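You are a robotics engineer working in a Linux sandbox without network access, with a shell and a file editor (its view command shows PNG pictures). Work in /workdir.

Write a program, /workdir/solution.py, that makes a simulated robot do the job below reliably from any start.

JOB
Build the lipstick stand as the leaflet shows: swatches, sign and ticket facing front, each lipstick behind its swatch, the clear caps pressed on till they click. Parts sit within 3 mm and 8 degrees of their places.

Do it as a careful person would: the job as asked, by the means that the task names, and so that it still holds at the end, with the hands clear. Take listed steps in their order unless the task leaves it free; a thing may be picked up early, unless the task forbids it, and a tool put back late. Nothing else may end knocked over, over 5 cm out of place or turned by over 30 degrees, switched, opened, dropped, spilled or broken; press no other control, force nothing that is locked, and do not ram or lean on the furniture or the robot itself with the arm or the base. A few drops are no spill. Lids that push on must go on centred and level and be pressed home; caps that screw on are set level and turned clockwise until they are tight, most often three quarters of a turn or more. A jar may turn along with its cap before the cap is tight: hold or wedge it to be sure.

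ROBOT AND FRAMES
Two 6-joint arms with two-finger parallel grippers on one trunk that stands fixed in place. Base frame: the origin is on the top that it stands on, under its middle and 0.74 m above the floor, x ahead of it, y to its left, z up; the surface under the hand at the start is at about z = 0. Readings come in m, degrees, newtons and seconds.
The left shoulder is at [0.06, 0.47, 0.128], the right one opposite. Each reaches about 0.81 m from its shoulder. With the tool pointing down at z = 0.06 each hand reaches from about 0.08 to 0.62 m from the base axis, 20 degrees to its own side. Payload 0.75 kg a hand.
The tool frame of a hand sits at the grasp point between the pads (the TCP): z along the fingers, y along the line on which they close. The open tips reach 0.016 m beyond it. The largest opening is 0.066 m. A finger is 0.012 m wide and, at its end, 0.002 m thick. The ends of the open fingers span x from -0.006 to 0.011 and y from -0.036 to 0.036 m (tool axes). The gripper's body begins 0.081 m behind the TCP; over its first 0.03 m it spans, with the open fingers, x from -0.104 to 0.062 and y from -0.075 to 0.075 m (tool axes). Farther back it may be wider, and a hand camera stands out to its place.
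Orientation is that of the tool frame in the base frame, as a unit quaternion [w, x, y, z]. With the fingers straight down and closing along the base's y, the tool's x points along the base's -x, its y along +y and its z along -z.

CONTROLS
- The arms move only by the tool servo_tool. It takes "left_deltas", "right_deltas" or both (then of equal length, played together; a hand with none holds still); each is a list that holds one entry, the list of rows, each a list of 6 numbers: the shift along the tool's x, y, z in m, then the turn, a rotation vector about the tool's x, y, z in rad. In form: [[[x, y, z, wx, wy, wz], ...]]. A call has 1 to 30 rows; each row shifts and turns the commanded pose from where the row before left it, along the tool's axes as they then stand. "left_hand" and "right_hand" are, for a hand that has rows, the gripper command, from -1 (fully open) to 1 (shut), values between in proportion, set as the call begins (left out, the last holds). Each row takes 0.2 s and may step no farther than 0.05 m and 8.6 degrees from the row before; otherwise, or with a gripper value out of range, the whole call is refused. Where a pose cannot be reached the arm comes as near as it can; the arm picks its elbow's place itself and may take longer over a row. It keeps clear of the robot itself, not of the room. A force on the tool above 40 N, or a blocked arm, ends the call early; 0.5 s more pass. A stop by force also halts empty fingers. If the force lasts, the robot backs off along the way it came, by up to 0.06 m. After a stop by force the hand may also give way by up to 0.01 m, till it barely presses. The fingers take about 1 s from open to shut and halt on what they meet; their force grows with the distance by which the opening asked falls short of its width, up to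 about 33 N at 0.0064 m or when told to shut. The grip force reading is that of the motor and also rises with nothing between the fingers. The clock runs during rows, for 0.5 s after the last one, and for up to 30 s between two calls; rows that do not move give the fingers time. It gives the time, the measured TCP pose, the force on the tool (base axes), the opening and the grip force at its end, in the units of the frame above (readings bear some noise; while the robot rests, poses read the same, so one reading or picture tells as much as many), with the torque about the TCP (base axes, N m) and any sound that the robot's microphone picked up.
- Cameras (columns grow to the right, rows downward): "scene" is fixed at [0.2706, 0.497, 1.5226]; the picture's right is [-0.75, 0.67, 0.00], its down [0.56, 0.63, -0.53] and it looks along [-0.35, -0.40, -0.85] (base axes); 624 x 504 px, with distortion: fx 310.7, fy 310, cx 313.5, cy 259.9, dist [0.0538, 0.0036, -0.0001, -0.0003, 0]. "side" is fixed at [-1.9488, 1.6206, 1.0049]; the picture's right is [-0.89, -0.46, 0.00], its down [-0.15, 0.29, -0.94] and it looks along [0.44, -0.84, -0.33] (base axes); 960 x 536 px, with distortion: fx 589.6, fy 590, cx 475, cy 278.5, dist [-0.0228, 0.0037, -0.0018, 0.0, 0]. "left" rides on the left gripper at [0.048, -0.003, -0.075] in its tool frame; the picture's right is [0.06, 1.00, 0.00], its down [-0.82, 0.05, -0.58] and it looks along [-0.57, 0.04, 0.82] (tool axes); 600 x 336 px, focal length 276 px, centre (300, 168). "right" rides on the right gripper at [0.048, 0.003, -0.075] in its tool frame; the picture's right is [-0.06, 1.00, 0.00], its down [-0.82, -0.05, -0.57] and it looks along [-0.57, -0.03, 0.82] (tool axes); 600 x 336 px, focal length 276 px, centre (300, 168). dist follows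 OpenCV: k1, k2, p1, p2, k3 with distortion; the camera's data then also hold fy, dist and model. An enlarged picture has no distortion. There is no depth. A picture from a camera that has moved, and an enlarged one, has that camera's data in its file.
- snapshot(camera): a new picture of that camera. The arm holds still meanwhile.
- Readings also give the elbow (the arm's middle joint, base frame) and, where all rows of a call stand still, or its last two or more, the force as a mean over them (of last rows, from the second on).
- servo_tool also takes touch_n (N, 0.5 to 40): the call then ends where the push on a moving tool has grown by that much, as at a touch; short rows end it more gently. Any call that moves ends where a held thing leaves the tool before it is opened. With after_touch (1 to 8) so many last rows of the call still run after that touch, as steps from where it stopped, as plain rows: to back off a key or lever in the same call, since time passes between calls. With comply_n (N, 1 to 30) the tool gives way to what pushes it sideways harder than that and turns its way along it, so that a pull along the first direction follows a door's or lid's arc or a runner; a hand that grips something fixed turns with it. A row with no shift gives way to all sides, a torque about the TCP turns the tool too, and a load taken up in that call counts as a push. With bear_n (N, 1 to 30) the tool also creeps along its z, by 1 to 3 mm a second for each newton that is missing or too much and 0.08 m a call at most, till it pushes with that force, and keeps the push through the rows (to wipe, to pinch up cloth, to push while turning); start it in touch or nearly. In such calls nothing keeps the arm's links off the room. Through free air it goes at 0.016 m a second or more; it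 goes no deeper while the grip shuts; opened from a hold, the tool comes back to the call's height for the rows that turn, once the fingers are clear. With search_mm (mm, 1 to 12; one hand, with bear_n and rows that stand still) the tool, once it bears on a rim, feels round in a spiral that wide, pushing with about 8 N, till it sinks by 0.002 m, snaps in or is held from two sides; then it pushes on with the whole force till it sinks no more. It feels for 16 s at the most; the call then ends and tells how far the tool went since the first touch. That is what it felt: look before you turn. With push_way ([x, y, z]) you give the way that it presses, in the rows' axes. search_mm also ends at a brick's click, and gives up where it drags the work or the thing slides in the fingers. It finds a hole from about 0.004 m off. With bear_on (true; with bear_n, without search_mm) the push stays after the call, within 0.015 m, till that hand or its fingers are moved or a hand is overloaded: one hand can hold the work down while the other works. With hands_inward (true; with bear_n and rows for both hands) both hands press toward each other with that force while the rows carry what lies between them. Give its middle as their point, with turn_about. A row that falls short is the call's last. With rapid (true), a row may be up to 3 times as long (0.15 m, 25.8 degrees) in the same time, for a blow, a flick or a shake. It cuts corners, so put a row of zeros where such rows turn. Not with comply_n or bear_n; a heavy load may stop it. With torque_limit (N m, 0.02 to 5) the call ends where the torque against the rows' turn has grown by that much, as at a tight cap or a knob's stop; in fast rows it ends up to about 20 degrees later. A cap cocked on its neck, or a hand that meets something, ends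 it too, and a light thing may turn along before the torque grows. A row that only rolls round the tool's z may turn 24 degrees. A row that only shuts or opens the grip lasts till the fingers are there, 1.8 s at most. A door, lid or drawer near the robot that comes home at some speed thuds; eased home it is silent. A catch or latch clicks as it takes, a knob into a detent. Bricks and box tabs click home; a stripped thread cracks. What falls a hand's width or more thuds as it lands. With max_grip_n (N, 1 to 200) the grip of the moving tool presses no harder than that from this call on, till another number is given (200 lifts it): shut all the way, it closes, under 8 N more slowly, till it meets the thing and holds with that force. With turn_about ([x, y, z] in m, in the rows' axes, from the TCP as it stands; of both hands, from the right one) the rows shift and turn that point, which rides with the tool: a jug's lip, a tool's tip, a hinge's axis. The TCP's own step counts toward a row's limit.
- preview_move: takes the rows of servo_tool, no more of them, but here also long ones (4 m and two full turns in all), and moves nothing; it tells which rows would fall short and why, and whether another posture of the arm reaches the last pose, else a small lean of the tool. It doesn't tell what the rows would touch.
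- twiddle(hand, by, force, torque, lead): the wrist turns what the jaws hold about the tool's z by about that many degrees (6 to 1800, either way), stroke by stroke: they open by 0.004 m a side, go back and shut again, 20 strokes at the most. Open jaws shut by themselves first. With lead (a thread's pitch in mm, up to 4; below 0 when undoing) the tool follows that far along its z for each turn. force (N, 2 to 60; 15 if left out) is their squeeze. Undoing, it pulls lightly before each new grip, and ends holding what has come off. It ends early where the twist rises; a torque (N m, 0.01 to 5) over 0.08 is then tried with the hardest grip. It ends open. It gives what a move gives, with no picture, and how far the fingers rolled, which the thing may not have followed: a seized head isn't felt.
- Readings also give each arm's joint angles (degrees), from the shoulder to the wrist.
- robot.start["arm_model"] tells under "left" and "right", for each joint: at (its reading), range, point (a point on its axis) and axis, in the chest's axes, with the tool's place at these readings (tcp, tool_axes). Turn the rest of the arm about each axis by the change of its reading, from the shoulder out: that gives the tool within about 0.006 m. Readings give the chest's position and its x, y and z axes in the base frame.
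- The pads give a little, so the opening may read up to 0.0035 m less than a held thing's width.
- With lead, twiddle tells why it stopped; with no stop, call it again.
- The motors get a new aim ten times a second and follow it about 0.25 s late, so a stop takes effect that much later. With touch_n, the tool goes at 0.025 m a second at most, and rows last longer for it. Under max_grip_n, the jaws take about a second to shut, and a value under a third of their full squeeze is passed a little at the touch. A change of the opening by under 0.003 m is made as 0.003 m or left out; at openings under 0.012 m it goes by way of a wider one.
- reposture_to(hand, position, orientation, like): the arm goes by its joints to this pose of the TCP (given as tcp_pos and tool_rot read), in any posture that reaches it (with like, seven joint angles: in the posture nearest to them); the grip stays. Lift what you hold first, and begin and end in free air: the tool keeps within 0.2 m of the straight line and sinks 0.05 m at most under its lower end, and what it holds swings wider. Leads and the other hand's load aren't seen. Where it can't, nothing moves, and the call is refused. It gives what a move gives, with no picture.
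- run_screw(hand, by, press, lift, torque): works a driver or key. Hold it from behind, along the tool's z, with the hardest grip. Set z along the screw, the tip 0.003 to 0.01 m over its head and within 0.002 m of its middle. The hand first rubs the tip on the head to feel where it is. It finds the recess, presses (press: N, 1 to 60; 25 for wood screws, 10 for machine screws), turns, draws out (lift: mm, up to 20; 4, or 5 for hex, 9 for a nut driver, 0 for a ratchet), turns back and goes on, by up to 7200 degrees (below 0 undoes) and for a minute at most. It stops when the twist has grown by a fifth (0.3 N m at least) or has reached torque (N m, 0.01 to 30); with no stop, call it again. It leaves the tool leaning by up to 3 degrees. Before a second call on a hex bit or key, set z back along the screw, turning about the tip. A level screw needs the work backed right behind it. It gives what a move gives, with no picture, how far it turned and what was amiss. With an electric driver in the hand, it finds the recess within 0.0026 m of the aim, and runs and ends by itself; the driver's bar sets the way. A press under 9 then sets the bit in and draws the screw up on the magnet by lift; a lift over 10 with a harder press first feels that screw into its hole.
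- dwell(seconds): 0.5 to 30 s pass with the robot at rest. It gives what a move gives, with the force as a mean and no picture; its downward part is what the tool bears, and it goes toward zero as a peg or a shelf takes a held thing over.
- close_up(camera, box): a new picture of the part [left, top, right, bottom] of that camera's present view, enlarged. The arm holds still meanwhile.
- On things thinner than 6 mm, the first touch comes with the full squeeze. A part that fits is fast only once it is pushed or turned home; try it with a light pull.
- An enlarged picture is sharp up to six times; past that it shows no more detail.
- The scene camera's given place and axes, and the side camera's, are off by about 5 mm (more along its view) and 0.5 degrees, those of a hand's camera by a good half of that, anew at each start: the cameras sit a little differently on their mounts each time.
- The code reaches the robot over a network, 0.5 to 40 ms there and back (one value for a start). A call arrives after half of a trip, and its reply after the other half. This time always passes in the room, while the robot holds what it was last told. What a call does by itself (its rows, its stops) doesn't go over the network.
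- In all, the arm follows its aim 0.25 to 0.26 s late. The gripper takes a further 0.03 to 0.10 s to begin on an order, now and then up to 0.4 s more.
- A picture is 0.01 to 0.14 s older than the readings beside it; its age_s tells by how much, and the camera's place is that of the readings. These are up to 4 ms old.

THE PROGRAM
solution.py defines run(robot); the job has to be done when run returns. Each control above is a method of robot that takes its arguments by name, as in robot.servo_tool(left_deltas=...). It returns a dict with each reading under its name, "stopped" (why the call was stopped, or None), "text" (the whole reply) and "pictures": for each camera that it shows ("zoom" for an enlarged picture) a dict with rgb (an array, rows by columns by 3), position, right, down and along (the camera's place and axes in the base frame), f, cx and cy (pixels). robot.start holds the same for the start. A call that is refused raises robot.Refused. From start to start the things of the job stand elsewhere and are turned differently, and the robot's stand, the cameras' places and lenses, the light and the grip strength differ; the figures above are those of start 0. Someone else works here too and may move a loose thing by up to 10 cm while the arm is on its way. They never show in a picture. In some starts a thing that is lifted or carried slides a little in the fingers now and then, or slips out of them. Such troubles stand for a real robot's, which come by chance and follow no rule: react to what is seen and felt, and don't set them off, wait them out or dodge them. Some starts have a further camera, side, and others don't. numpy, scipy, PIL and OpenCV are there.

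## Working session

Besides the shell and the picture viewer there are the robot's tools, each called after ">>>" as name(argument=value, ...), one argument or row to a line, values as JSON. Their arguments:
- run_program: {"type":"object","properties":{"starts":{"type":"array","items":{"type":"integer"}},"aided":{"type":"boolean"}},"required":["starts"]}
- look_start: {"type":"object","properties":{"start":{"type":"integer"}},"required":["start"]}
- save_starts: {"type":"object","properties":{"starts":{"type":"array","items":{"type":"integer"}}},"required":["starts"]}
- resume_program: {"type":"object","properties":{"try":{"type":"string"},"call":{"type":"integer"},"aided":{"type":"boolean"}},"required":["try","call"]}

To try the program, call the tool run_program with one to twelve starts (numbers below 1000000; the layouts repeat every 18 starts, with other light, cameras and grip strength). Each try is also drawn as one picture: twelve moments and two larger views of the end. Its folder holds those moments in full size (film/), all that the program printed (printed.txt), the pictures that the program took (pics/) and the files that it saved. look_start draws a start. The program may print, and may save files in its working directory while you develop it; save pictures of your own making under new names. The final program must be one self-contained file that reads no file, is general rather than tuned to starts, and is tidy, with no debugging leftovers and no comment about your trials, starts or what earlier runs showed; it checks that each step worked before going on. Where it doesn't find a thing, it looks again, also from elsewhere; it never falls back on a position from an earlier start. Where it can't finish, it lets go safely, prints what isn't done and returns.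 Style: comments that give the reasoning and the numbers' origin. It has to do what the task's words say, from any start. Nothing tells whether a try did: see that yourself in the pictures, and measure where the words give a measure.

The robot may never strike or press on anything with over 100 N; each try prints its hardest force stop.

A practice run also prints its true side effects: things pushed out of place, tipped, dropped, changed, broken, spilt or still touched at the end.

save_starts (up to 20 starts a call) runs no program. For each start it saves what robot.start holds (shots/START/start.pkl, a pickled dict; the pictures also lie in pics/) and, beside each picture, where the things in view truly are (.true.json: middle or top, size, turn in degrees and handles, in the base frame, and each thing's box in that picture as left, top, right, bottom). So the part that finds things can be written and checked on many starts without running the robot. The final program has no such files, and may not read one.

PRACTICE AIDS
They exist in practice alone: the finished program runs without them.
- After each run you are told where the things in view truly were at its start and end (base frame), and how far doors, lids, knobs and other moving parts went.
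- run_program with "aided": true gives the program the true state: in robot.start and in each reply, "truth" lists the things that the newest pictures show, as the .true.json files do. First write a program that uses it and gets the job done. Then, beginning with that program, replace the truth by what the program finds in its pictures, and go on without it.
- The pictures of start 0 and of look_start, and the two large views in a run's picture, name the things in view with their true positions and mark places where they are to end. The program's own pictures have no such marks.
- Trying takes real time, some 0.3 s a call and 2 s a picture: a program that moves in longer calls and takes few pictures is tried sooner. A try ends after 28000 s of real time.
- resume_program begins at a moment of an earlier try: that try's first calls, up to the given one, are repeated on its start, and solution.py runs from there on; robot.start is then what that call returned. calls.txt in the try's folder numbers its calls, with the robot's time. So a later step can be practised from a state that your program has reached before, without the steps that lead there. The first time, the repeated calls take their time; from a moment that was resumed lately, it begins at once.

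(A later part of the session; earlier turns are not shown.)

```bash
cd /workdir && cat src/f_find.py
```

```text
# ----------------------------------------------------------------------------------------------
# Finding the parts
# ----------------------------------------------------------------------------------------------
WORK_AREA = np.array([(0.0, -0.54), (0.50, 0.38)])  # the table within reach of the hands
MIDDLE = np.array([(0.17, -0.14), (0.41, 0.14)])  # where both hands reach, and so where the plinth has to be


def spots(area, pitch):
    """A grid of points on the table."""
    return np.stack(np.meshgrid(*(np.arange(*ends, pitch) for ends in area.T), 0), -1).reshape(-1, 3)


def lying(shape):
    """A round part on its side, with its middle over the origin."""
    radius, _, height = shape.bounds[1]
    return pose(radius * UP, turn(0, 90)) @ pose(-height / 2 * UP)


def flat_patch(xs, y, zs):
    """Points on a face that looks to the front, and their normals."""
    points = MM * np.array([(x, y, z) for x in np.linspace(*xs, 15) for z in np.linspace(*zs, 3)])
    return points, np.tile([0.0, -1, 0], (len(points), 1))


def round_patch(radius, zs):
    normals = np.tile(turn(2, np.arange(0, 360, 20))[:, :, 0], (3, 1))
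    return MM * (radius * normals + np.outer(np.repeat(np.linspace(*zs, 3), 18), UP)), normals


class Stock:
    """A kind of part as it comes: how many, how it may rest (a pose and a range of headings for
    each way), the patches that tell its colours, the range of their tint (how far their log colour
    is from the table's), and the face that is printed on one side only."""

    def __init__(self, name, shape, count, rests, patches=(), tint=None, face=None, racked=False):
        self.name, self.shape, self.count, self.rests = name, shape, count, rests
        self.patches, self.tint, self.face, self.racked = patches, tint, face, racked


HALF_TURN, FULL_TURN, ROUND = (-180, 0), (-180, 180), (0, 1)
# Large parts come first: they are the surest, and each one found corrects the arms' errors further.
STOCK = [Stock("plinth", PLINTH, 1, [(pose(), HALF_TURN)]),
         Stock("bar", BAR, 2, [(pose(), HALF_TURN)], face=flat_patch((-70, 70), -19, (6, 10)),
               patches=[flat_patch((x - 11, x + 11), -19, (6, 10)) for x in (-HOLE_PITCH, 0, HOLE_PITCH)]),
         Stock("sign", SIGN, 1, [(pose(4 * MM * UP), HALF_TURN)], face=flat_patch((-60, 60), -1.5, (45, 65)),
               racked=True),
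         Stock("panel", PANEL, 2, [(pose(RACK_TOP * MM * UP), FULL_TURN)], racked=True),
         Stock("ticket", TICKET, 1, [(pose(8 * MM * UP), HALF_TURN)], face=flat_patch((-26, 26), -1.5, (22, 28)),
               racked=True),
         Stock("cup", CUP, 2, [(pose(), ROUND), (lying(CUP), FULL_TURN)], [round_patch(17.8, (12, 32))]),
         # These two have much the same outline, but the palest lipstick's tint is 1.2 and a cap's 0.4.
         Stock("lipstick", LIPSTICK, 6, [(pose(), ROUND), (lying(LIPSTICK), FULL_TURN)],
               [round_patch(10, (10, 22))], tint=(0.8, 9)),
         Stock("cap", CAP, 6, [(pose(), ROUND), (lying(CAP), FULL_TURN)], [round_patch(10, (10, 30))], tint=(0, 0.8))]


def votes(picture, shape, edges, poses, blur):
    """For each of many poses: how much of those edges runs with the picture's grain, and how much
    of them is in view. Poses farther off than 0.55 m show too small to count."""
    seen_as = (inv(picture.pose()) @ poses).astype(np.float32)
    middles = seen_as[:, :3, :3] @ np.mean(shape.bounds, 0) + seen_as[:, :3, 3]
    pixels = picture.project(middles, np.eye(4))
    near = np.flatnonzero((np.abs(pixels - picture.size / 2) < picture.size / 2 + 10).all(1)
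                          & (dot(middles, middles) < 0.55 ** 2))
    result, edges = np.zeros((2, len(poses))), edges.astype(np.float32)
    for start in range(0, len(near), 2000):
        chunk = near[start:start + 2000]
        M = seen_as[chunk]
        eyes = -M[:, None, :3, 3] @ M[:, :3, :3]
        points, facing, crease = shape.seen_from(eyes, edges)
        Y, T = place(M, points), edges[:, TANGENT] @ np.swapaxes(M[:, :3, :3], 1, 2)
        slopes = Y[..., :2] / np.maximum(Y[..., 2:], 0.01)
        x, y = np.moveaxis(T[..., :2] - slopes * T[..., 2:], -1, 0)
        cos, sin, free = np.moveaxis(picture.lookup(picture.grain(blur), picture.f * slopes + picture.centre), -1, 0)
        weight = free * facing * np.where(crease, 0.3, 1) * shape.breadth(eyes)
        agreement = (cos * (y * y - x * x) - 2 * sin * x * y) / (x * x + y * y + 1e-9)
        result[:, chunk] = (weight * agreement).mean(1), weight.mean(1)
    return result


class Finder(Cell):
    def __init__(self, robot):
        super().__init__(robot)
        self.kit = [Part(self.filter, stock) for stock in STOCK for _ in range(stock.count)]
        self.plinth = self.kit[0]

    @property
    def missing(self):
        return [part for part in self.kit if part not in self.parts]

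    def loose(self, shape=None):
        """The parts that are known to wait on the table or in the rack."""
        return [part for part in self.parts if part.parent is None and shape in (None, part.shape)]

    def free_arms(self, point):
        return sorted((arm for arm in self.arms if not arm.held), key=lambda arm: norm(arm.stand.local[:3, 3] - point))

    # -- looking round -------------------------------------------------------------------------
    def in_view(self, arm, Q, points, part=None):
        """Which points each posture's picture would show, and the way from each to the camera."""
        cameras, wide = arm.pose(Q) @ arm.camera.local, Picture(arm.lens, arm)
        eyes = cameras[:, None, :3, 3]
        seen = wide.shows(wide.project(points, cameras))
        for owner, shape, M in self.part_solids() + self.fixtures:
            if owner is not (part or self):
                seen &= ~shape.hides(place(inv(M), eyes), place(inv(M), points), 0)
        return seen, eyes - points

    def coverage(self, arm, Q, points):
        """How well each posture's picture would show what stands on each point: fully up to 0.35 m away."""
        (foot, sights), (top, _) = (self.in_view(arm, Q, points + height * MM * UP) for height in (24, 50))
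        return (foot & top) * np.clip((0.52 - norm(sights, axis=-1)) / 0.17, 0, 1)

    def sweep(self, arm, area, times, before=(), most=6):
        """Takes pictures, each from another side, till what the arm can see of an area has mostly
        been seen that many times."""
        points = spots(area, 0.03)
        points = points[(norm(points - arm.stand.local[:3, 3], axis=1) < 0.68) & (self.room(points) > 0)]
        taken = list(before)
        arm.clear_view()
        for _ in range(most * (len(points) > 0)):
            seen = sum((self.coverage(picture.tool, picture.q[None], points)[0] for picture in taken), 0 * points[:, 0])
            need = np.maximum(times - seen, 0)
            Q = arm.viewpoints(points, (0.24, 0.34), (40, 80))
            if not len(Q) or need.mean() < 0.12 * times:
                return
            gain = self.coverage(arm, Q, points) @ need ** 1.5
            eyes = (arm.pose(Q) @ arm.camera.local)[:, :3, 3]
            for picture in taken:
                gain *= 1 - 0.7 * np.exp(-(norm(eyes - picture.pose()[:3, 3], axis=1) / 0.12) ** 2)
            if not arm.travel_to_any(Q[np.argsort(-gain / (1 + 0.4 * norm((Q - arm.q) * LEVER, axis=1)))]):
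                return
            taken.append(self.picture(arm))
            yield taken[-1]

    def floor(self, points):
        """The height at which a part would come to lie over points of the table. At first all stand on that."""
        heights = np.zeros(len(points))
        if self.rack and self.plinth in self.parts:
            for shape, M in ((self.rack, pose()), (PLINTH, self.plinth.pose())):
                heights[shape.distance(place(inv(M), points + 10 * MM * UP)) < 0] = shape.bounds[1][2]
        return heights

    def room(self, points):
        """How far a part over points of the table would be from all that is known to stand there."""
        solids = [solid for solid in self.part_solids() if solid[0].parent in (None, *self.parts)]
        solids += self.fixtures + [self.leaflet(0.48)]
        points = points + np.outer(self.floor(points) + 10 * MM, UP)
        return np.min([shape.distance(place(inv(M), points)) for _, shape, M in solids], 0)

    # -- recognising ---------------------------------------------------------------------------
    def candidates(self, stock, rest, headings, pictures, area):
        """The likeliest poses of a part in an area, with their scores. All places and headings are
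        tried with a few edge samples against blurred pictures, and the best ever more closely."""
        shape, size = stock.shape, np.ptp(stock.shape.bounds, axis=0).max()
        edges = self.rng.permutation(shape.edges[place(rest, shape.edges[:, POINT])[:, 2] > stock.racked * 0.0185 - MM])
        pitch = 4 * MM + size / 40
        swing = np.degrees(2.2 * pitch / size) if headings != ROUND else 1

        def poses(trials):
            points = trials * [1, 1, 0]
            return raised(pose(points, turn(2, trials[:, 2])) @ rest, self.floor(points) * (not stock.racked))

        def scores(trials, blur, samples):
            M = poses(trials)
            agreement, shown = sum(votes(picture, shape, edges[:samples], M, blur) for picture in pictures)
            return agreement / (shown + 0.5)  # which favours what several pictures show

        grid = spots(area, pitch)
        grid = grid[self.room(grid) > 5 * MM]
        if not len(grid):
            return []
        trials = np.array([grid + angle * UP for angle in np.arange(*headings, swing)])
        rough = np.ravel([scores(layer, 600 * pitch, 16) for layer in trials])
        trials = trials.reshape(-1, 3)[np.argsort(-rough)[:len(rough) // 30 + 50]]
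        trials, peaks = trials[np.argsort(-scores(trials, 600 * pitch, 60))], []
        while len(trials) and len(peaks) < 12 + 2 * stock.count:
            peaks.append(trials[0])
            trials = trials[(np.abs(trials - trials[0]) > 2.5 * np.array([pitch, pitch, swing])).any(1)]
        for share in (0.6, 0.35, 0.2):
            trials = np.array(peaks)[:, None] + self.rng.standard_normal((40, 3)) * share * [pitch, pitch, swing]
            fine = scores(trials.reshape(-1, 3), 2.5, 120).reshape(len(peaks), -1)
            peaks = trials[np.arange(len(peaks)), fine.argmax(1)]
        return sorted(zip(fine.max(1), poses(peaks)), key=lambda found: -found[0])

    def showing(self, part, pictures):
        """The pictures that show a part, those with most of its outline first."""
        amounts = [EdgeFit(picture, part, self.part_solids()).weight / norm((picture.pose() - part.pose())[:3, 3])
                   for picture in pictures]
        return [pictures[k] for k in np.argsort(amounts)[::-1][:8] if amounts[k] > 40]

    def verify(self, part, pictures):
        """Fits a part to the pictures in turn; the share of its outline in view that lies on edges."""
        fits = [self.fit(picture, part) for picture in pictures]
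        return np.average([fit.support for fit in fits], weights=[fit.weight + 1 for fit in fits])

    def find(self, stock, pictures, area):
        """Looks in the pictures for the missing parts of a kind."""
        for rest, headings in stock.rests:
            wanted = [part for part in self.missing if part.stock is stock]
            for score, M in self.candidates(stock, rest, headings, pictures, area) if wanted else ():
                middle = place(M, np.mean(stock.shape.bounds, 0)[None]) * [1, 1, 0]
                if wanted and score > 0.15 and self.room(middle) > 5 * MM and self.try_at(wanted[0], M, pictures):
                    wanted.pop(0)

    def suppose(self, part, M):
        """Starts a part's estimate at a pose. Only what is racked, or lies, may be aslant."""
        part.put(M, spread(1, 1.5) * (part.stock.racked or lean(M) > 45))
        part.loosen(spread((3, 3, 0.05), (0.02, 0.02, 1.5)) * (4 if part is self.plinth else 1), pose(M[:3, 3]))
        part.sunk = RACK_TOP * MM if part.stock.racked else -1.0

    def trial(self, part, pictures):
        """Verifies a part, if two or more pictures show it in its tint. The first fit may lock on to
        the wrong one of two like edges, so a middling result is tried in other orders."""
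        part.pictures = pictures = self.showing(part, pictures)
        start, results, tint = self.filter.save(), [], part.stock.tint
        if len(pictures) < 2 or tint and not tint[0] < norm(self.colour(part, 0)) < tint[1]:
            return 0
        for first in range(min(len(pictures), 3)):
            self.filter.restore(start)
            results.append((self.verify(part, pictures[first:] + pictures[:first]), self.filter.save()))
            if not 0.4 < results[-1][0] < 0.85:
                break
        support, after = max(results, key=lambda result: result[0])
        self.filter.restore(after)
        return support

    def look_closer(self, part, pictures):
        """An enlarged picture of a part from a side that those pictures lack, if a hand gets there."""
        corners, tried = place(part.pose(), part.shape.corners), [picture.pose()[:3, 3] for picture in pictures]
        for arm in self.free_arms(corners[0]):
            if arm.travel_to_any(self.best_views(arm, part, arm.stand, corners, corners, tried)):
                return self.picture(arm, corners, 3 * MM)
        return None

    def try_at(self, part, M, pictures):
        """Takes a part as found at a pose if the pictures bear that out. Chance can match up to 0.85
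        of an outline in them, so short of that it also has to hold in a new picture."""
        before = self.filter.save()
        self.parts.append(part)
        self.suppose(part, M)
        support = self.trial(part, pictures)
        if 0.55 < support < 0.87 and part is not self.plinth:
            M, pictures = part.pose(), part.pictures
            self.filter.restore(before)
            self.suppose(part, M)
            closer, before = self.look_closer(part, pictures), self.filter.save()
            self.verify(part, pictures)
            self.unsettle(part, 0.5)
            part.pictures = pictures + [closer] * bool(closer)
            support *= not closer or self.fit(closer, part, 0.6).passed
        if support <= 0.55:
            self.filter.restore(before)
            self.parts.remove(part)
        return support > 0.55

    def take_stock(self, area, pictures=(), rounds=3):
        """Looks over an area, strikes off the parts that aren't where they were and seeks all that
        are missing. While some still are, it looks again from other sides, then everywhere."""
        pictures = list(pictures)
        for k in range(rounds):
            fresh = []
            for arm in self.free_arms(np.r_[area.mean(0), 0]):
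                for picture in self.sweep(arm, area, 3 + 1.5 * k, pictures + fresh):
                    fresh.append(picture)
                    self.fit(picture, self.plinth)
                arm.park()
            for part in self.loose():
                views = self.showing(part, fresh)
                if len(views) > 1 and self.verify(part, views) < 0.4:
                    self.strike_off(part)
            pictures += fresh
            for stock in STOCK:
                self.find(stock, pictures, area)
            if not self.missing:
                return
            area = WORK_AREA if k else np.clip(area + [[-0.1], [0.1]], *WORK_AREA)

    def strike_off(self, part):
        self.parts.remove(part)
        part.colours = None

    def seek(self, part):
        """Looks for a part round its last place; somebody may have moved it by 0.1 m, or it fell."""
        reach = 0.11 + np.ptp(part.shape.bounds, axis=0).max() / 3
        around = part.pose()[:2, 3] + np.array([[-reach], [reach]])
        if part in self.parts:
            self.strike_off(part)
        self.take_stock(np.clip(around, *WORK_AREA))

    def survey(self):
        """Learns the arms' errors from their own fingers and from the plinth, then finds the rest."""
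        for arm in self.arms:
            arm.bend_elbow()
            arm.regain_track()
        for arm in self.arms:
            arm.park()
            for width in (24 * MM, FULLY_OPEN):
                arm.grip(width)
                self.fit(self.picture(arm), arm, 0.4)
        pictures = []
        for arm in self.arms + self.arms:
            if self.plinth in self.missing or all(picture.tool is not arm for picture in pictures):
                fresh = list(self.sweep(arm, MIDDLE, 3, most=3))
                arm.park()
                if self.plinth in self.missing:
                    self.find(STOCK[0], fresh, MIDDLE)
                else:
                    self.verify(self.plinth, fresh)
                pictures += fresh * (self.plinth in self.parts)
        if self.plinth in self.missing:
            raise Stuck("the plinth is nowhere to be seen")
        self.take_stock(WORK_AREA, pictures)
        # The leaflet stands behind the bars, which are 38 mm wide.
        self.leaflet_foot = max([self.leaflet_foot] + [bar.pose()[0, 3] + 35 * MM for bar in self.loose(BAR)])
        racked = [place(part.pose(), part.shape.corners)[:, :2] / MM for part in self.parts if part.stock.racked]
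        if not racked:
            raise Stuck("the rack is nowhere to be seen")
        self.rack = Shape().box(*np.c_[np.vstack(racked).min(0) - 25, np.vstack(racked).max(0) + 25], (0, RACK_TOP))

    # -- colours -------------------------------------------------------------------------------
    def clarity(self, arm, Q, part, patch):
        """How well each posture's picture would show each point of a patch: 1 is head on from 0.3 m."""
        M = part.pose()
        seen, sights = self.in_view(arm, Q, place(M, patch[0]), part)
        return seen * np.maximum(dot(unit(sights), patch[1] @ M[:3, :3].T), 0) ** 2 * 0.09 / dot(sights, sights)

    def shades(self, part, patch):
        """A patch's log colours in the part's pictures, against the table's; their weights; and how
        much the pictures show of it, in the units of clarity."""
        points, pictures = place(part.pose(), patch[0]), part.pictures
        colours = [(p.lookup(p.rgb, p.project(points)[None])[0] + 8) / (p.white + 8) for p in pictures]
        weights = np.vstack([self.clarity(p.tool, p.q[None], part, patch) for p in pictures]) + 1e-9
        return np.log(np.vstack(colours)), weights.ravel(), weights.max(1).sum()

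    def colour(self, part, number):
        colours, weights, _ = self.shades(part, part.stock.patches[number])
        return np.quantile(colours, 0.5, axis=0, weights=weights, method="inverted_cdf")

    def tell_ends(self, cap):
        """Only a bevel and a thin floor mark the top of a lying cap; it takes close looks from above."""
        corners, pictures = place(cap.pose(), CAP.corners), []
        for arm in self.free_arms(corners[0]) * 4:
            if len(pictures) < 4 and arm.travel_to_any(arm.viewpoints(corners.mean(0), (0.13, 0.17), (65, 90))):
                pictures.append(self.picture(arm, corners, 3 * MM))
        before, results = self.filter.save(), []
        for relabel in (pose(), pose(CAP.bounds[1] * UP, turn(0, 180))) if pictures else ():
            self.filter.restore(before)
            cap.hand_to(None, relabel)
            self.unsettle(cap, 1)
            results.append((self.verify(cap, pictures), self.filter.save()))
        self.filter.restore(max(results, key=lambda result: result[0], default=(0, before))[1])

    def read(self, part):
        """Settles which side of a part is its front, and reads its colours. Where the pictures so
        far show too little of a patch, a hand goes to look at it."""
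        if part.stock.face is not None:
            back = pose(R=turn(2, 180))
            sides = [self.shades(part, [place(M, values) for values in part.stock.face]) for M in (pose(), back)]
            near, far = (np.cov(colours.T, aweights=weights).trace() for colours, weights, _ in sides)
            if min(shown for _, _, shown in sides) > 0.2 and far > 4 * near:  # print varies; a blank face doesn't
                part.hand_to(None, back)
        for patch, arm in itertools.product(part.stock.patches, self.free_arms(part.pose()[:3, 3])):
            if self.shades(part, patch)[2] < 0.5:
                Q = arm.viewpoints(place(part.pose(), patch[0]).mean(0), (0.17, 0.28), (25, 55))
                if len(Q) and arm.travel_to_any(Q[np.argsort(-self.clarity(arm, Q, part, patch).sum(1))]):
                    picture = self.picture(arm)
                    if self.track(picture, part).passed:
                        part.pictures = [*part.pictures, picture]
        if part.shape is CAP and lean(part.pose()) > 45:
            self.tell_ends(part)
        part.colours = np.array([self.colour(part, k) for k in range(len(part.stock.patches))])
```

```bash
cd /workdir && cat src/e_cell.py && cat src/c_filter.py
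```

```text
# ----------------------------------------------------------------------------------------------
# The work cell: both arms, the parts and what stands around them
# ----------------------------------------------------------------------------------------------
def fixtures():
    """What never moves, roomily: the walls ahead and to the right, the shop's things to the left of
    the work, the mast that leans back between the arms, and their feet."""
    foot = Shape().cylinder(108, 0, 25).cylinder(75, 0, 190)
    return [(None, Shape().box((690, 900), (-900, 900), (0, 900)), pose()),
            (None, Shape().box((-900, 900), (-900, -575), (0, 900)), pose()),
            (None, Shape().box((170, 700), (440, 900), (0, 70)).box((440, 700), (460, 900), (0, 280)), pose()),
            (None, Shape().cylinder(62, 0, 125), pose()),
            (None, Shape().cylinder(40, 0, 700), pose((0, 0, 0.08), turn(1, -12))),
            *((None, foot, pose((*SHOULDER[hand][:2, 3], 0))) for hand in HANDS)]


GUARD = Shape().cylinder(119, 0, 100).cylinder(95, 0, 195)  # about how far the robot keeps a hand off a foot
LEAFLET = Shape().box((0, 60), (-480, 50), (0, 335))  # from its foot up; it leans back by over 30 degrees
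UNEXPLORED = Shape().box((0, 600), (-560, 440), (0, 150))  # the racked panels stand 128 high
# How a part may have moved unseen: a scale for the move, a swing in the fingers (degrees), a handicap.
GUESSES = [(0, 0, 0), (1, 0, 0.07), (3, 0, 0.14), *((3, swing, 0.25) for swing in (25, -25, 50, -50, 75, -75))]


class Cell:
    def __init__(self, robot):
        self.robot, self.rng = robot, np.random.default_rng(0)
        self.reply = {key: value for key, value in robot.start.items() if key != "pictures"}
        self.filter, self.parts, self.fixtures = Filter(), [], fixtures()
        self.leaflet_foot, self.rack = 0.44, None
        self.clicked = False  # whether a click was heard since the last part was taken
        self.arms = [Arm(self, hand) for hand in HANDS]

    def call(self, control, **arguments):
        try:
            reply = getattr(self.robot, control)(**arguments)
        except self.robot.Refused as reason:
            raise Refusal(f"the robot refused {control}: {reason}") from reason
        self.clicked |= bool(re.search("heard:.*(snap|click)", reply["text"]))
        if "left_tcp_pos" in reply:
            self.reply = {key: value for key, value in reply.items() if key != "pictures"}
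            for arm in self.arms:
                arm.note(tool_reading(reply, arm.hand))
                arm.width = reply[arm.hand + "_width"]
        return reply

    def part_solids(self):
        return [(part, part.shape, part.pose()) for part in self.parts]

    def leaflet(self, foot):
        return None, LEAFLET, pose((foot, 0, 0), turn(1, 30))

    def solids(self, *without):
        """All that an arm has to keep off, but for what those owners have."""
        solids = self.fixtures + [self.leaflet(self.leaflet_foot), (None, self.rack or UNEXPLORED, pose())]
        solids += [(GUARD, GUARD, pose((*SHOULDER[hand][:2, 3], 0))) for hand in HANDS]
        solids += self.part_solids() + [s for arm in self.arms if arm not in without for s in arm.solids()]
        return [s for s in solids if s[0] not in without]

    def picture(self, arm, points=None, wander=0.0):
        """A picture of that hand's camera. Given points, it is enlarged to them, but only so far
        that what may lie off by the wander stays within the reach of an EdgeFit."""
        wide, box = Picture(arm.lens, arm), None
        if points is not None:
            pixels = np.clip(wide.project(points), 0, wide.size)
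            blur = wide.f * wander / norm(points - wide.pose()[:3, 3], axis=1).min()
            share = max(((np.ptp(pixels, axis=0) + 16 + 6 * blur) / wide.size).max(), blur / 14, 1 / 4)
            if share < 0.85:
                half = share * wide.size / 2
                middle = np.clip((pixels.min(0) + pixels.max(0)) / 2, half, wide.size - half)
                box = np.rint(np.r_[middle - half, middle + half]).astype(int).tolist()
        reply = self.call("close_up", camera=arm.hand, box=box) if box else self.call("snapshot", camera=arm.hand)
        data = reply["pictures"]["zoom" if box else arm.hand]
        arm.note(camera_reading(data) @ inv(arm.mount))
        return Picture(data, arm, arm.other.solids())

    def fit(self, picture, frame, least=0.5):
        fit = EdgeFit(picture, frame, self.part_solids())
        fit.passed = fit.run(least)
        if frame is picture.tool:
            picture.mask_fingers()
        return fit

    def track(self, picture, part, guesses=GUESSES):
        """Fits a part that has most likely stayed, but may have moved. A wider guess has to fit
        better by its handicap, and by more where little is seen, since a few edges fit anywhere."""
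        before, best = self.filter.save(), None
        for scale, swing, handicap in guesses:
            if best:
                handicap *= np.sqrt(max(1, 100 / (best[1].weight + 1)))
                if best[0] > 0.97 - handicap or not best[1].seen or swing and part.parent not in self.arms:
                    break
            self.filter.restore(before)
            if swing:
                pivot = pose(PINCH, turn(1, swing)) @ pose(-PINCH)
                part.local = pivot @ part.local
            self.unsettle(part, scale)
            fit = self.fit(picture, part, min(0.5 + handicap, 0.85))
            if not best or fit.passed and fit.support - handicap > best[0]:
                best = (fit.passed * (fit.support - handicap), fit, self.filter.save())
        _, fit, after = best
        self.filter.restore(after if fit.passed else before)
        part.missed = not fit.passed if fit.weight > 20 or fit.passed else part.missed
        return fit

    def examine(self, arm, parts, points):
        """Fits those parts, in that order, to one picture of the points; returns those that were made
        out. The dark plinth shows few edges; it hasn't moved if what stands on it hasn't."""
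        wander = max(doubt(self.filter.between(part, arm.camera), points) for part in parts)
        picture = self.picture(arm, points, wander + MM)
        riders = [part for part in self.parts if part.parent is parts[0] and part not in parts]
        made_out = set()
        if sum(fit.weight for fit in (self.fit(picture, part, 0.8) for part in riders) if fit.passed) > 40:
            self.track(picture, parts[0], GUESSES[:1])
            made_out, parts = {parts[0]}, parts[1:]
        return made_out | {part for part in parts if self.track(picture, part).passed}

    def unsettle(self, part, scale):
        """Allows for an unseen move: about the fingertips that hold a part, over the table, or both
        in its seat and along with the plinth."""
        if part.parent in self.arms:
            part.loosen(scale * spread((2, 0.5, 2), (1, 4, 1.5)), part.parent.pose() @ pose(PINCH))
        elif part.parent is None:
            part.loosen(scale * spread((2, 2, 0), (0, 0, 1.5)), pose(part.pose()[:3, 3]))
        else:
            part.loosen(scale * spread(0.7, 1.2))
            self.unsettle(part.parent, scale / 3)

    def promise(self, arm, Q, part, focus):
        """The information on a part's pose that each posture's picture of the focus would give."""
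        cameras, wide = arm.pose(Q) @ arm.camera.local, Picture(arm.lens, arm)
        M, edges, eyes = part.pose(), part.shape.edges[::2], cameras[:, None, :3, 3]
        points, facing, crease = part.shape.seen_from(place(inv(M), eyes), edges)
        points, centre = place(M, points), focus.mean(0)
        seen = facing & wide.shows(wide.project(points, cameras))
        seen &= norm(points - centre, axis=-1) < norm(focus - centre, axis=1).max() + 15 * MM
        seen &= in_sight(eyes, points, edges, part, self.part_solids() + arm.other.solids())
        across = unit(np.cross(points - eyes, edges[:, TANGENT] @ M[:3, :3].T))
        J = np.concatenate([across, np.cross(points, across)], -1)
        numbers = edges[:, NUMBER].astype(int)
        error = (0.15 * MM + 0.3 * norm(points - eyes, axis=-1) / (2 * wide.f)) * np.where(crease, 4, 1)
        return np.einsum("nk,nki,nkj->nij", seen / error ** 2 / (np.bincount(numbers)[numbers] + 2), J, J)

    def best_views(self, arm, part, against, points, focus, tried):
        """The postures whose pictures would tell more of how a part's points stand against another
        frame, the best first. Directions that were tried count less, as their errors would only recur."""
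        centre = focus.mean(0)
        extent = norm(focus - centre, axis=1).max()
        Q = arm.viewpoints(centre, (0.11 + 0.6 * extent, 0.24 + 1.2 * extent), (12, 70))
        Q = np.vstack([Q[:150], arm.q])
        A = twists(pose(centre))
        loose, arm_alone = (inv(A * spread(*s) ** 2 @ A.T) for s in ((20, 10), (0.7, 0.25)))
        host = self.promise(arm, Q, against, focus) if isinstance(against, Part) else 0
        view = inv(self.promise(arm, Q, part, focus) + loose) + inv(host + arm_alone)
        known = self.filter.between(part, against) + A * spread(0.3, 0.2) ** 2 @ A.T
        left = doubt(inv(inv(known) + inv(view)), points) / doubt(known, points)
        cost = np.log(left) + 0.2 * norm((Q - arm.q) * LEVER, axis=1)
        sights = unit((arm.pose(Q) @ arm.camera.local)[:, :3, 3] - centre)
        for eye in tried:
            cost += 0.5 * np.exp(-(norm(sights - unit(eye - centre), axis=1) / 0.5) ** 2)
        return Q[left < 0.9][np.argsort(cost[left < 0.9])]
# ----------------------------------------------------------------------------------------------
# The filter: what is known of the arms' errors and the parts' poses
# ----------------------------------------------------------------------------------------------
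def spread(shift_mm, turn_degrees):
    """Standard deviations of a pose, as six numbers."""
    return np.r_[np.ones(3) * shift_mm * MM, np.radians(np.ones(3) * turn_degrees)]


class Filter:
    """One covariance over blocks of unknowns; each block keeps its own estimate and takes steps."""

    def __init__(self):
        self.P = np.zeros((0, 0))
        self.blocks = []

    def add(self, block, sigma):
        n, k = len(self.P), len(sigma)
        block.index = slice(n, n + k)
        self.P = np.pad(self.P, (0, k))
        self.blocks.append(block)
        self.forget(block.index, sigma)

    def forget(self, index, sigma):
        self.P[index, :] = self.P[:, index] = 0
        self.P[index, index] = np.diag(np.square(sigma))

    def columns(self, index, values):
        W = np.zeros((6, len(self.P)))
        W[:, index] = values
        return W

    def step(self, dx):
        for block in self.blocks:
            block.step(dx[block.index])

    def whiten(self, W):
        """For a motion W dx: L and K with motion = L z and dx = K z, z being standard normal."""
        values, vectors = np.linalg.eigh(W @ self.P @ W.T)
        root = np.sqrt(np.maximum(values, 1e-14))
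        return vectors * root, self.P @ W.T @ vectors / root

    def narrow(self, K, information):
        self.P -= K @ (np.eye(6) - inv(np.eye(6) + information)) @ K.T
        self.P = (self.P + self.P.T) / 2

    def observe(self, H, miss, sigma):
        """Takes in that H dx equals the miss, to within those standard deviations."""
        gain = self.P @ H.T @ inv(H @ self.P @ H.T + np.diag(np.square(sigma)))
        self.step(gain @ miss)
        self.P -= gain @ H @ self.P

    def between(self, a, b):
        """The covariance of one frame's pose against another's, as a twist."""
        W = a.motion() - b.motion()
        return W @ self.P @ W.T

    def save(self):
        return self.P.copy(), [(block, dict(vars(block))) for block in self.blocks]

    def restore(self, saved):
        self.P, self.blocks = saved[0].copy(), [block for block, _ in saved[1]]
        for block, state in saved[1]:
            vars(block).update(state)


def doubt(covariance, points):
    """The largest level standard deviation among points, for a twist's covariance or a stack of them."""
    J = point_motion(np.eye(6), points)[:, :2]
    return np.sqrt(np.einsum("pai,...ij,paj->...p", J, covariance, J).max(-1))


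class Frame:
    """A pose that rides on a parent: a part on the table, on the stand or in a hand, or a camera."""

    def __init__(self, filter_, local, sigma, parent=None):
        self.filter, self.local, self.parent = filter_, local, parent
        filter_.add(self, sigma)

    def step(self, dx):
        if dx.any():
            self.local = self.local @ nudge(dx)

    def pose(self):
        return self.local if self.parent is None else self.parent.pose() @ self.local

    def motion(self):
        """How the frame moves with each unknown of the filter."""
        W = self.filter.columns(self.index, twists(self.pose()))
        return W if self.parent is None else W + self.parent.motion()

    def put(self, local, sigma, parent=None):
        """Starts the estimate afresh."""
        self.local, self.parent = local, parent
        self.filter.forget(self.index, sigma)

    def loosen(self, sigma, about=None):
        """Allows for a small unseen move, along the frame's own axes or those of another pose."""
        A = np.diag(sigma) if about is None else np.linalg.solve(twists(self.pose()), twists(about)) * sigma
        self.filter.P[self.index, self.index] += A @ A.T

    def hand_to(self, parent, relabel=np.eye(4)):
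        """Lets the frame ride on another parent, keeping what is known of its place. A part that
        looks alike when turned may have its axes relabelled by such a turn."""
        world, W = self.pose() @ relabel, self.motion()
        if parent is not None:
            W = W - parent.motion()
        F = np.eye(len(self.filter.P))
        F[self.index] = np.linalg.solve(twists(world), W)
        self.filter.P = F @ self.filter.P @ F.T
        self.local, self.parent = (world if parent is None else inv(parent.pose()) @ world), parent


class Part(Frame):
    """A part of the stand. Below the height sunk it is hidden in the rack that it comes in."""

    def __init__(self, filter_, stock):
        super().__init__(filter_, pose(), np.zeros(6))
        self.stock, self.name, self.shape = stock, stock.name, stock.shape
        self.sunk, self.pictures, self.colours, self.taken_from = -1.0, [], None, None
        self.missed = False  # whether the last picture that should have shown it didn't


def tool_reading(reply, hand):
    return pose(reply[hand + "_tcp_pos"], Rotation.from_quat(np.roll(reply[hand + "_tool_rot"], -1)).as_matrix())


def camera_reading(data):
    return rigid(data["position"], [data["right"], data["down"], data["along"]])


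class Tool:
    """The true pose of a hand. It differs from the reading as if each joint's zero were off by
    degrees and the shoulder by millimetres; what is left, the slop, changes as the joints turn."""
    ZERO, SLOP = np.array([1.5, 1.5, 1.5, 3.0, 2.0, 5.0]), np.full(6, 0.06)

    def __init__(self, filter_, hand, start):
        self.filter, self.hand, self.errors = filter_, hand, np.zeros(12)
        self.q, self.width = inverse(SHOULDER[hand], tool_reading(start, hand)), start[hand + "_width"]
        filter_.add(self, np.r_[self.ZERO, self.SLOP])
        self.stand = Frame(filter_, SHOULDER[hand], spread(5, 0.5))
        self.lens = start["pictures"][hand]
        self.mount = inv(tool_reading(start, hand)) @ camera_reading(start["pictures"][hand])
        self.camera = Frame(filter_, self.mount, spread((2.5, 2.5, 4.5), 0.4), self)

    def step(self, dx):
        self.errors = self.errors + dx

    def true_joints(self, q=None):
        return (self.q if q is None else q) + self.errors[:6] + self.errors[6:]

    def pose(self, q=None):
        return forward(self.stand.local, self.true_joints(q))

    def motion(self, q=None):
        J = joint_twists(self.stand.local, self.true_joints(q))
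        return self.filter.columns(self.index, np.hstack([J, J])) + self.stand.motion()

    def joints_for(self, M):
        """What the motors read when the tool truly has that pose."""
        return inverse(self.stand.local, M) - self.true_joints(0)

    def note(self, reading):
        q = inverse(SHOULDER[self.hand], reading)
        keep = np.exp(-np.abs(q - self.q) / 10)
        P, slop = self.filter.P, slice(self.index.stop - 6, self.index.stop)
        P[slop] *= keep[:, None]
        P[:, slop] *= keep
        P[slop, slop] += np.diag(self.SLOP ** 2 * (1 - keep ** 2))
        self.q, self.errors = q, self.errors * np.r_[np.ones(6), keep]


# ----------------------------------------------------------------------------------------------
# Fitting edges to a picture
# ----------------------------------------------------------------------------------------------
def in_sight(eyes, points, edges, part, solids):
    """Which edge samples of a part no solid hides. Solids are triples of owner, shape and pose."""
    free = points[..., 2] > part.sunk
    for owner, shape, M in solids:
        if not shape.clear:
            back = inv(M)
            hidden = shape.hides(place(back, eyes), place(back, points), -0.3 * MM if owner is part else MM)
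            free &= ~hidden | ((edges[:, KIND] == HOLE) & (owner is part))
    return free


FAINT = 0.02  # the change of log brightness per pixel at a clear cap's outline


class Picture:
    """A picture of a hand camera. Its pose follows what the filter learns later about the arm."""

    def __init__(self, data, tool, fixed_solids=()):
        self.rgb = data["rgb"].astype(np.float32)
        self.f, self.centre = data["f"], np.array([data["cx"], data["cy"]])
        self.size = np.array(self.rgb.shape[1::-1])
        self.tool, self.q, self.width, self.fixed_solids = tool, tool.q, tool.width, list(fixed_solids)
        self.mask_fingers()

    def mask_fingers(self):
        self.fingers = np.zeros(self.rgb.shape[:2], np.uint8)
        for piece in finger_pieces(self.width):
            hull = cv2.convexHull(self.project(piece, self.tool.camera.local).astype(np.int32))
            cv2.fillConvexPoly(self.fingers, hull, 1)
        self.fingers = cv2.dilate(self.fingers, np.ones((2 * int(self.f / 110) + 3,) * 2, np.uint8))

    def white(self):
        """The colour of the pale table, which fills most of a picture."""
        room = self.rgb[::4, ::4][self.fingers[::4, ::4] == 0]
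        return np.median(room[room.sum(1) >= np.median(room.sum(1))], 0)

    def pose(self):
        return self.tool.pose(self.q) @ self.tool.camera.local

    def motion(self):
        return self.tool.motion(self.q) + self.tool.filter.columns(self.tool.camera.index, twists(self.pose()))

    def project(self, points, camera=None):
        Y = place(inv(self.pose() if camera is None else camera), points)
        return self.f * Y[..., :2] / np.maximum(Y[..., 2:], 0.01) + self.centre

    def lookup(self, image, pixels, outside=0):
        """The image's values at a table of pixel places."""
        p = np.clip(pixels - 0.5, -9, 9999).astype(np.float32)
        return cv2.remap(image, p[..., 0], p[..., 1], cv2.INTER_LINEAR, borderValue=(outside,) * 3)

    def shows(self, pixels):
        """Which of a table of pixel places are inside the picture and clear of the fingers."""
        return self.lookup(self.fingers, pixels, 1) == 0

    def grain(self, blur):
        """How the edges within about that many pixels run, as the cosine and sine of twice their
        angle, so that edges of all ways cancel; and, as a third layer, where the room is in view."""
        smooth = cv2.GaussianBlur(np.log(self.rgb + 40), (0, 0), 0.8)
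        smooth = 2 * smooth - smooth.mean(-1, keepdims=True)  # a change of hue counts twice
        dx, dy = (cv2.Sobel(smooth, -1, *way, scale=1 / 8) for way in ((1, 0), (0, 1)))
        power = (dx * dx + dy * dy).mean(-1, keepdims=True)
        ridge = (power / cv2.dilate(power + 1e-9, np.ones((3, 3)))[..., None]) ** 2
        ways = np.dstack([(dx * dx - dy * dy).mean(-1), (2 * dx * dy).mean(-1)]) * ridge / (power + FAINT ** 2)
        free = (self.fingers == 0)[..., None]
        ways = cv2.GaussianBlur(ways * free, (0, 0), blur) * 2 * blur
        return np.dstack([ways / np.sqrt(1 + (ways ** 2).sum(-1, keepdims=True)), free])

    def edge_strength(self, pixels, normals, kinds, reach):
        """Across each edge sample: offsets, the contrast there, and how much it counts as that edge."""
        offsets = np.arange(-reach - 1, reach + 1.1, 0.5)
        line = pixels[:, None] + offsets[:, None] * normals[:, None]
        along = (normals[:, ::-1] * [1, -1])[:, None]
        colour = np.mean([self.lookup(self.rgb, line + k * along) for k in (-2, -1, 0, 1, 2)], 0)
        change = colour[:, 4:] - colour[:, :-4]
        grey = change.mean(-1)
        contrast = np.sqrt(grey ** 2 + 2 * ((change - grey[..., None]) ** 2).mean(-1))
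        contrast = np.where((kinds == DARK)[:, None], grey, np.where((kinds == HOLE)[:, None], -grey, contrast))
        # Noise and shading grow with the brightness, so contrast counts relative to it.
        relative = np.maximum(contrast, 0) / (0.05 * np.minimum(colour[:, 4:], colour[:, :-4]).mean(-1) + 2)
        peak = np.zeros_like(contrast, bool)
        peak[:, 1:-1] = (contrast[:, 1:-1] >= contrast[:, :-2]) & (contrast[:, 1:-1] > contrast[:, 2:])
        inside = ((line > 3) & (line < self.size - 3)).all(-1)[:, 2:-2]
        return offsets[2:-2], contrast, peak * inside * relative ** 2 / (relative ** 2 + 2), line[:, 2:-2]


class EdgeFit:
    """Fits the edges of a part, or of the camera's own fingers, to one picture, within what the
    filter holds possible."""

    def __init__(self, picture, frame, solids=()):
        self.picture, self.frame, self.filter = picture, frame, frame.filter
        self.own_fingers = frame is picture.tool
        M, eye = frame.pose(), picture.pose()[:3, 3]
        if self.own_fingers:
            self.samples = finger_shape(picture.width).edges
        else:
            edges = frame.shape.edges.copy()
            edges[:, POINT], facing, crease = frame.shape.seen_from(place(inv(M), eye), edges)
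            edges[crease, KIND] = CREASE
            points = place(M, edges[:, POINT])
            facing &= picture.shows(picture.project(points)[None])[0]
            if facing.any():
                facing &= in_sight(eye, points, edges, frame, [*solids, *picture.fixed_solids])
            self.samples = edges[facing]
        self.outline = self.samples[:, KIND] != CREASE
        self.weight = 0 if self.own_fingers else self.outline.sum() * frame.shape.breadth(place(inv(M), eye))
        self.seen, self.support, self.z = self.outline.sum() >= 12, 0.0, np.zeros(6)

    def linearise(self):
        """Pixels and outward normals of the samples, and their shift in pixels per unit of z."""
        picture, s, M = self.picture, self.samples, self.frame.pose()
        C = picture.pose()
        X = place(M, s[:, POINT])
        pixels = picture.project(X, C)
        tangent = unit(picture.project(X + 1e-4 * s[:, TANGENT] @ M[:3, :3].T, C) - pixels)
        normals = tangent[:, ::-1] * [1, -1]
        Y = place(inv(C), X)
        self.scale = picture.f / Y[:, 2]
        grad = (self.scale[:, None] * np.c_[normals, -(normals * Y[:, :2]).sum(1) / Y[:, 2]]) @ C[:3, :3].T
        out = (s[:, FACE2] + s[:, FACE1] * (s[:, KIND, None] != HOLE)) @ M[:3, :3].T
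        sign = np.where((grad * out).sum(1) < 0, -1.0, 1.0)[:, None]
        return pixels, normals * sign, np.hstack([grad, np.cross(X, grad)]) * sign @ self.L

    def profiles(self, reach):
        pixels, normals, J = self.linearise()
        offsets, contrast, merit, line = self.picture.edge_strength(pixels, normals, self.samples[:, KIND], reach)
        if not self.own_fingers:
            merit = merit * self.picture.shows(line)
        return J, offsets, contrast, merit.astype(np.float32)

    def move_to(self, z):
        self.filter.step(self.K @ (z - self.z))
        self.z = z

    def search(self):
        """Finds the pose at which most outline samples meet an edge, by ever closer random draws."""
        wander = norm(self.linearise()[2], axis=1).max()
        reach = int(np.clip(3.5 * wander, 3, 80))
        J, offsets, _, merit = self.profiles(reach)
        keep = np.flatnonzero(self.outline)
        keep = keep[::len(keep) // 150 + 1]
        J, merit, rng = J[keep], merit[keep], np.random.default_rng(0)
        draws = self.z + rng.standard_normal((1500, 6)) * np.linspace(0, 1, 1500)[:, None] ** 0.5 * 1.6
        blur = max(0.45 * min(wander, 20), 0.7)
        while True:
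            bell = np.exp(-0.5 * (np.arange(-int(6 * blur), int(6 * blur) + 1) / (2 * blur)) ** 2)
            padded = np.pad(merit, ((0, 0), (len(bell) // 2,) * 2))
            near = functools.reduce(np.maximum, (b * padded[:, k:k + len(offsets)] for k, b in enumerate(bell)))
            near[:, [0, -1]] = 0
            at = np.clip(np.rint(2 * ((draws - self.z) @ J.T + reach)).astype(int), 0, len(offsets) - 1)
            score = near[np.arange(len(J)), at].mean(1) - 0.002 * (draws ** 2).sum(1)
            best = draws[np.argsort(-score)[:40]]
            if blur <= 0.7:
                return self.move_to(best[0])
            blur = max(0.75 * blur, 0.7)
            jitter = np.linalg.cholesky(inv(2 * np.eye(6) + J.T @ J / len(J) / blur ** 2 * 3))
            draws = np.vstack([best, np.repeat(best, 25, 0) + rng.standard_normal((1000, 6)) @ jitter.T])

    def refine(self, reach):
        """Least squares on the nearest edges; returns the information that they give on z."""
        J, offsets, contrast, merit = self.profiles(reach + 1)
        k = np.clip((merit * np.exp(-0.5 * (offsets / reach * 1.5) ** 2)).argmax(1), 1, len(offsets) - 2)
        i = np.arange(len(k))
        a, b, c = contrast[i, k - 1], contrast[i, k], contrast[i, k + 1]
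        found = offsets[k] + 0.25 * np.clip((a - c) / np.minimum(a - 2 * b + c, -1e-6), -2, 2)
        merit, numbers = merit[i, k], self.samples[:, NUMBER].astype(int)
        # The samples of one edge share an error (bevels, blur) of about 0.15 mm and 0.2 px.
        shared = (0.2 + 0.15 * MM * self.scale) * np.where(self.outline, 1, 2)
        variance = 0.3 ** 2 + np.bincount(numbers)[numbers] * shared ** 2
        width, z = shared + 0.15 * reach, self.z
        for _ in range(8):
            miss = found - J @ (z - self.z)
            weight = merit * (merit > 0.15) / variance / (1 + (miss / (1.5 * width)) ** 2) ** 2
            information = J.T @ (J * weight[:, None])
            z = z + np.linalg.solve(information + np.eye(6), J.T @ (weight * miss) - z)
        self.move_to(z)
        self.agrees = (np.abs(miss) < 2 * width) & (merit > 0.2)
        self.support = self.agrees[self.outline].mean()
        return information

    def run(self, least=0.5):
        """True, with the filter updated, if that share of the outline lies on edges."""
        if not self.seen:
            return False
        saved = self.filter.save()
        self.L, self.K = self.filter.whiten(self.frame.motion() - self.picture.motion())
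        self.search()
        for reach in (4, 2, 2):
            information = self.refine(int(reach * max(1, self.scale.mean() * 0.3 * MM)))
        if self.support < least or norm(self.z) > 6:
            self.filter.restore(saved)
            return False
        self.filter.narrow(self.K, information)
        return True
```

```bash
cd /workdir && grep -n "CAP\b" src/b_shapes.py | head -20 && sed -n 1,140p src/b_shapes.py
```

```text
222:LIPSTICK, CAP, CUP = lipstick_shape(), cap_shape(), cup_shape()
# ----------------------------------------------------------------------------------------------
# Shapes: solids for clearance and hiding, edges for finding and fitting
# ----------------------------------------------------------------------------------------------
# How an edge shows: as any change, as a dark outline, as a dark opening, as a faint fold.
ANY, DARK, HOLE, CREASE = range(4)
# The columns of an edge sample. A cylinder's flank is kept as a point on its axis and a radius.
POINT, TANGENT, FACE1, FACE2, KIND, NUMBER, RADIUS = slice(0, 3), slice(3, 6), slice(6, 9), slice(9, 12), 12, 13, 14


class Shape:
    """A rigid thing in its own frame. Sizes are passed in millimetres and kept in metres."""

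    def __init__(self, clear=False):
        self.boxes, self.cylinders, self.clear = [], [], clear
        self.edges = np.zeros((0, 15))

    def add_edge(self, points, tangent, face1, face2, kind, radius=0):
        vectors = [np.broadcast_to(unit(v), points.shape) for v in (tangent, face1, face2)]
        number = self.edges[-1, NUMBER] + 1 if len(self.edges) else 0
        rows = np.hstack([points * MM, *vectors, np.tile([kind, number, radius * MM], (len(points), 1))])
        self.edges = np.vstack([self.edges, rows])

    def line(self, a, b, face1, face2, kind=ANY, trim=1.5, radius=0):
        a, b = np.array(a, float), np.array(b, float)
        length = norm(b - a)
        trim = min(trim, 0.35 * length)
        along = np.linspace(trim, length - trim, int(np.clip(length / 2, 2, 50)))
        self.add_edge(a + along[:, None] * unit(b - a), b - a, face1, face2, kind, radius)

    def ring(self, centre, radius, face=UP, kind=ANY, wall=1):
        """A circle round a vertical axis, where a face meets a wall that looks outward (1) or inward (-1)."""
        a = np.linspace(0, 2 * np.pi, 32, endpoint=False)
        for out in np.split(np.c_[np.cos(a), np.sin(a), 0 * a], 4):
            self.add_edge(centre + radius * out, np.cross(UP, out), face, wall * out, kind)

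    def slot(self, x, y, z, width, length):
        corners = np.array([(-1, -1, 0), (1, -1, 0), (1, 1, 0), (-1, 1, 0)]) * [width / 2, length / 2, 0] + [x, y, z]
        for a, b in zip(corners, np.roll(corners, -1, 0)):
            self.line(a, b, UP, np.cross(UP, b - a), HOLE)

    def imprint(self, xs, y, zs):
        """A printed rectangle on a face that looks to the front."""
        corners = np.array([(xs[0], y, zs[0]), (xs[1], y, zs[0]), (xs[1], y, zs[1]), (xs[0], y, zs[1])])
        for a, b in zip(corners, np.roll(corners, -1, 0)):
            self.line(a, b, (0, -1, 0), 0 * UP)

    def prism(self, outline, axis, low, high, kind=ANY, trim=1.5):
        """The edges of an anticlockwise outline that is drawn out along an axis."""
        along = np.eye(3)[axis]
        corners = np.array(outline, float) @ np.eye(3)[[(axis + 1) % 3, (axis + 2) % 3]]
        sides = np.roll(corners, -1, 0) - corners
        normals = np.cross(sides, along)
        for k, corner in enumerate(corners):
            for level, face in ((low, -along), (high, along)):
                start = corner + level * along
                self.line(start, start + sides[k], face, normals[k], kind, trim)
            if trim < 2 and sides[k] @ normals[k - 1] < 0:  # a wide trim marks rounded corners
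                self.line(corner + low * along, corner + high * along, normals[k - 1], normals[k], kind)

    def box(self, xs, ys, zs):
        self.boxes.append(np.array([xs, ys, zs], float).T * MM)
        return self

    def block(self, width, depth, low, high, kind=ANY, trim=1.5):
        x, y = width / 2, depth / 2
        self.prism([(-x, -y), (x, -y), (x, y), (-x, y)], 2, low, high, kind, trim)
        return self.box((-x, x), (-y, y), (low, high))

    def cylinder(self, radius, low, high):
        self.cylinders.append((radius * MM, low * MM, high * MM))
        return self

    def flanks(self, radius, low, high):
        for side in (-1, 1):
            self.line((0, 0, low), (0, 0, high), 0 * UP, 0 * UP, radius=side * radius)

    def seen_from(self, eye, edges):
        """For an eye in the shape's frame, or a column of eyes: where those edge samples lie, which
        of them face it, and which are mere folds between two faces that it both sees."""
        sight, radius, hole = eye - edges[:, POINT], edges[:, RADIUS], edges[:, KIND] == HOLE
        grazing = 0.03 * np.sqrt(dot(sight, sight))
        front1, front2 = (dot(sight, edges[:, face]) > grazing for face in (FACE1, FACE2))
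        points, facing = np.broadcast_to(edges[:, POINT], sight.shape), front1 | (front2 & ~hole)
        if radius.any():
            x, y = sight[..., 0], sight[..., 1]
            angle = np.arctan2(y, x) + np.arccos(np.clip(radius / (np.hypot(x, y) + 1e-9), -1, 1))
            points = points + radius[:, None] * np.stack([np.cos(angle), np.sin(angle), 0 * x], -1)
            facing = np.where(radius != 0, np.hypot(x, y) > 2 * np.abs(radius), facing)
        return points, facing, front1 & front2 & ~hole

    def breadth(self, eye):
        """How broad the shape shows to an eye in its frame, up to about 1. Seen edge on, a flat
        part is a mere line, which any straight edge would match."""
        size = np.ptp(self.bounds, axis=0)
        return np.abs(unit(eye - np.mean(self.bounds, 0))) @ (size.min() / size)

    def distance(self, points):
        """Signed distance of points from the solids."""
        gaps = [np.maximum(low - points, points - high) for low, high in self.boxes]
        for radius, low, high in self.cylinders:
            z = points[..., 2]
            gaps.append(np.stack([norm(points[..., :2], axis=-1) - radius, low - z, z - high], -1))
        return np.min([norm(np.maximum(g, 0), axis=-1) + np.minimum(g.max(-1), 0) for g in gaps], 0)

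    def hides(self, eye, points, grow):
        """Which points lie behind the solids, grown by that much, as seen from the eye."""
        ray = points - eye + 1e-12
        hidden = np.zeros(ray.shape[:-1], bool)
        for low, high in self.boxes:
            t0, t1 = (low - grow - eye) / ray, (high + grow - eye) / ray
            hidden |= np.maximum(np.minimum(t0, t1).max(-1), 0) < np.minimum(np.maximum(t0, t1).min(-1), 1)
        for radius, low, high in self.cylinders:
            a, b, c = ((u * v)[..., :2].sum(-1) for u, v in ((ray, ray), (ray, eye), (eye, eye)))
            half = np.sqrt(np.maximum(b * b - a * (c - (radius + grow) ** 2), 0))
            t0, t1 = (low - grow - eye[..., 2]) / ray[..., 2], (high + grow - eye[..., 2]) / ray[..., 2]
            enter = np.maximum((-b - half) / a, np.minimum(t0, t1))
            leave = np.minimum((-b + half) / a, np.maximum(t0, t1))
            hidden |= np.maximum(enter, 0) < np.minimum(leave, 1)
        return hidden

    def pieces(self):
        """The corner points of each solid."""
        around = turn(2, np.arange(0, 360, 30))[:, :, 0]
        return ([np.array(list(itertools.product(*box.T))) for box in self.boxes]
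                + [np.vstack([r * around + low * UP, r * around + high * UP]) for r, low, high in self.cylinders])

    def corners(self):
        return np.vstack(self.pieces())

    def bounds(self):
        return self.corners.min(0), self.corners.max(0)

    def skin(self):
        """Points on the shape, close enough together to stand for it in a test of clearance."""
        straight = self.edges[(self.edges[:, KIND] != HOLE) & (self.edges[:, RADIUS] == 0), POINT]
        return np.vstack([self.corners, straight[::len(straight) // 70 + 1]])
```

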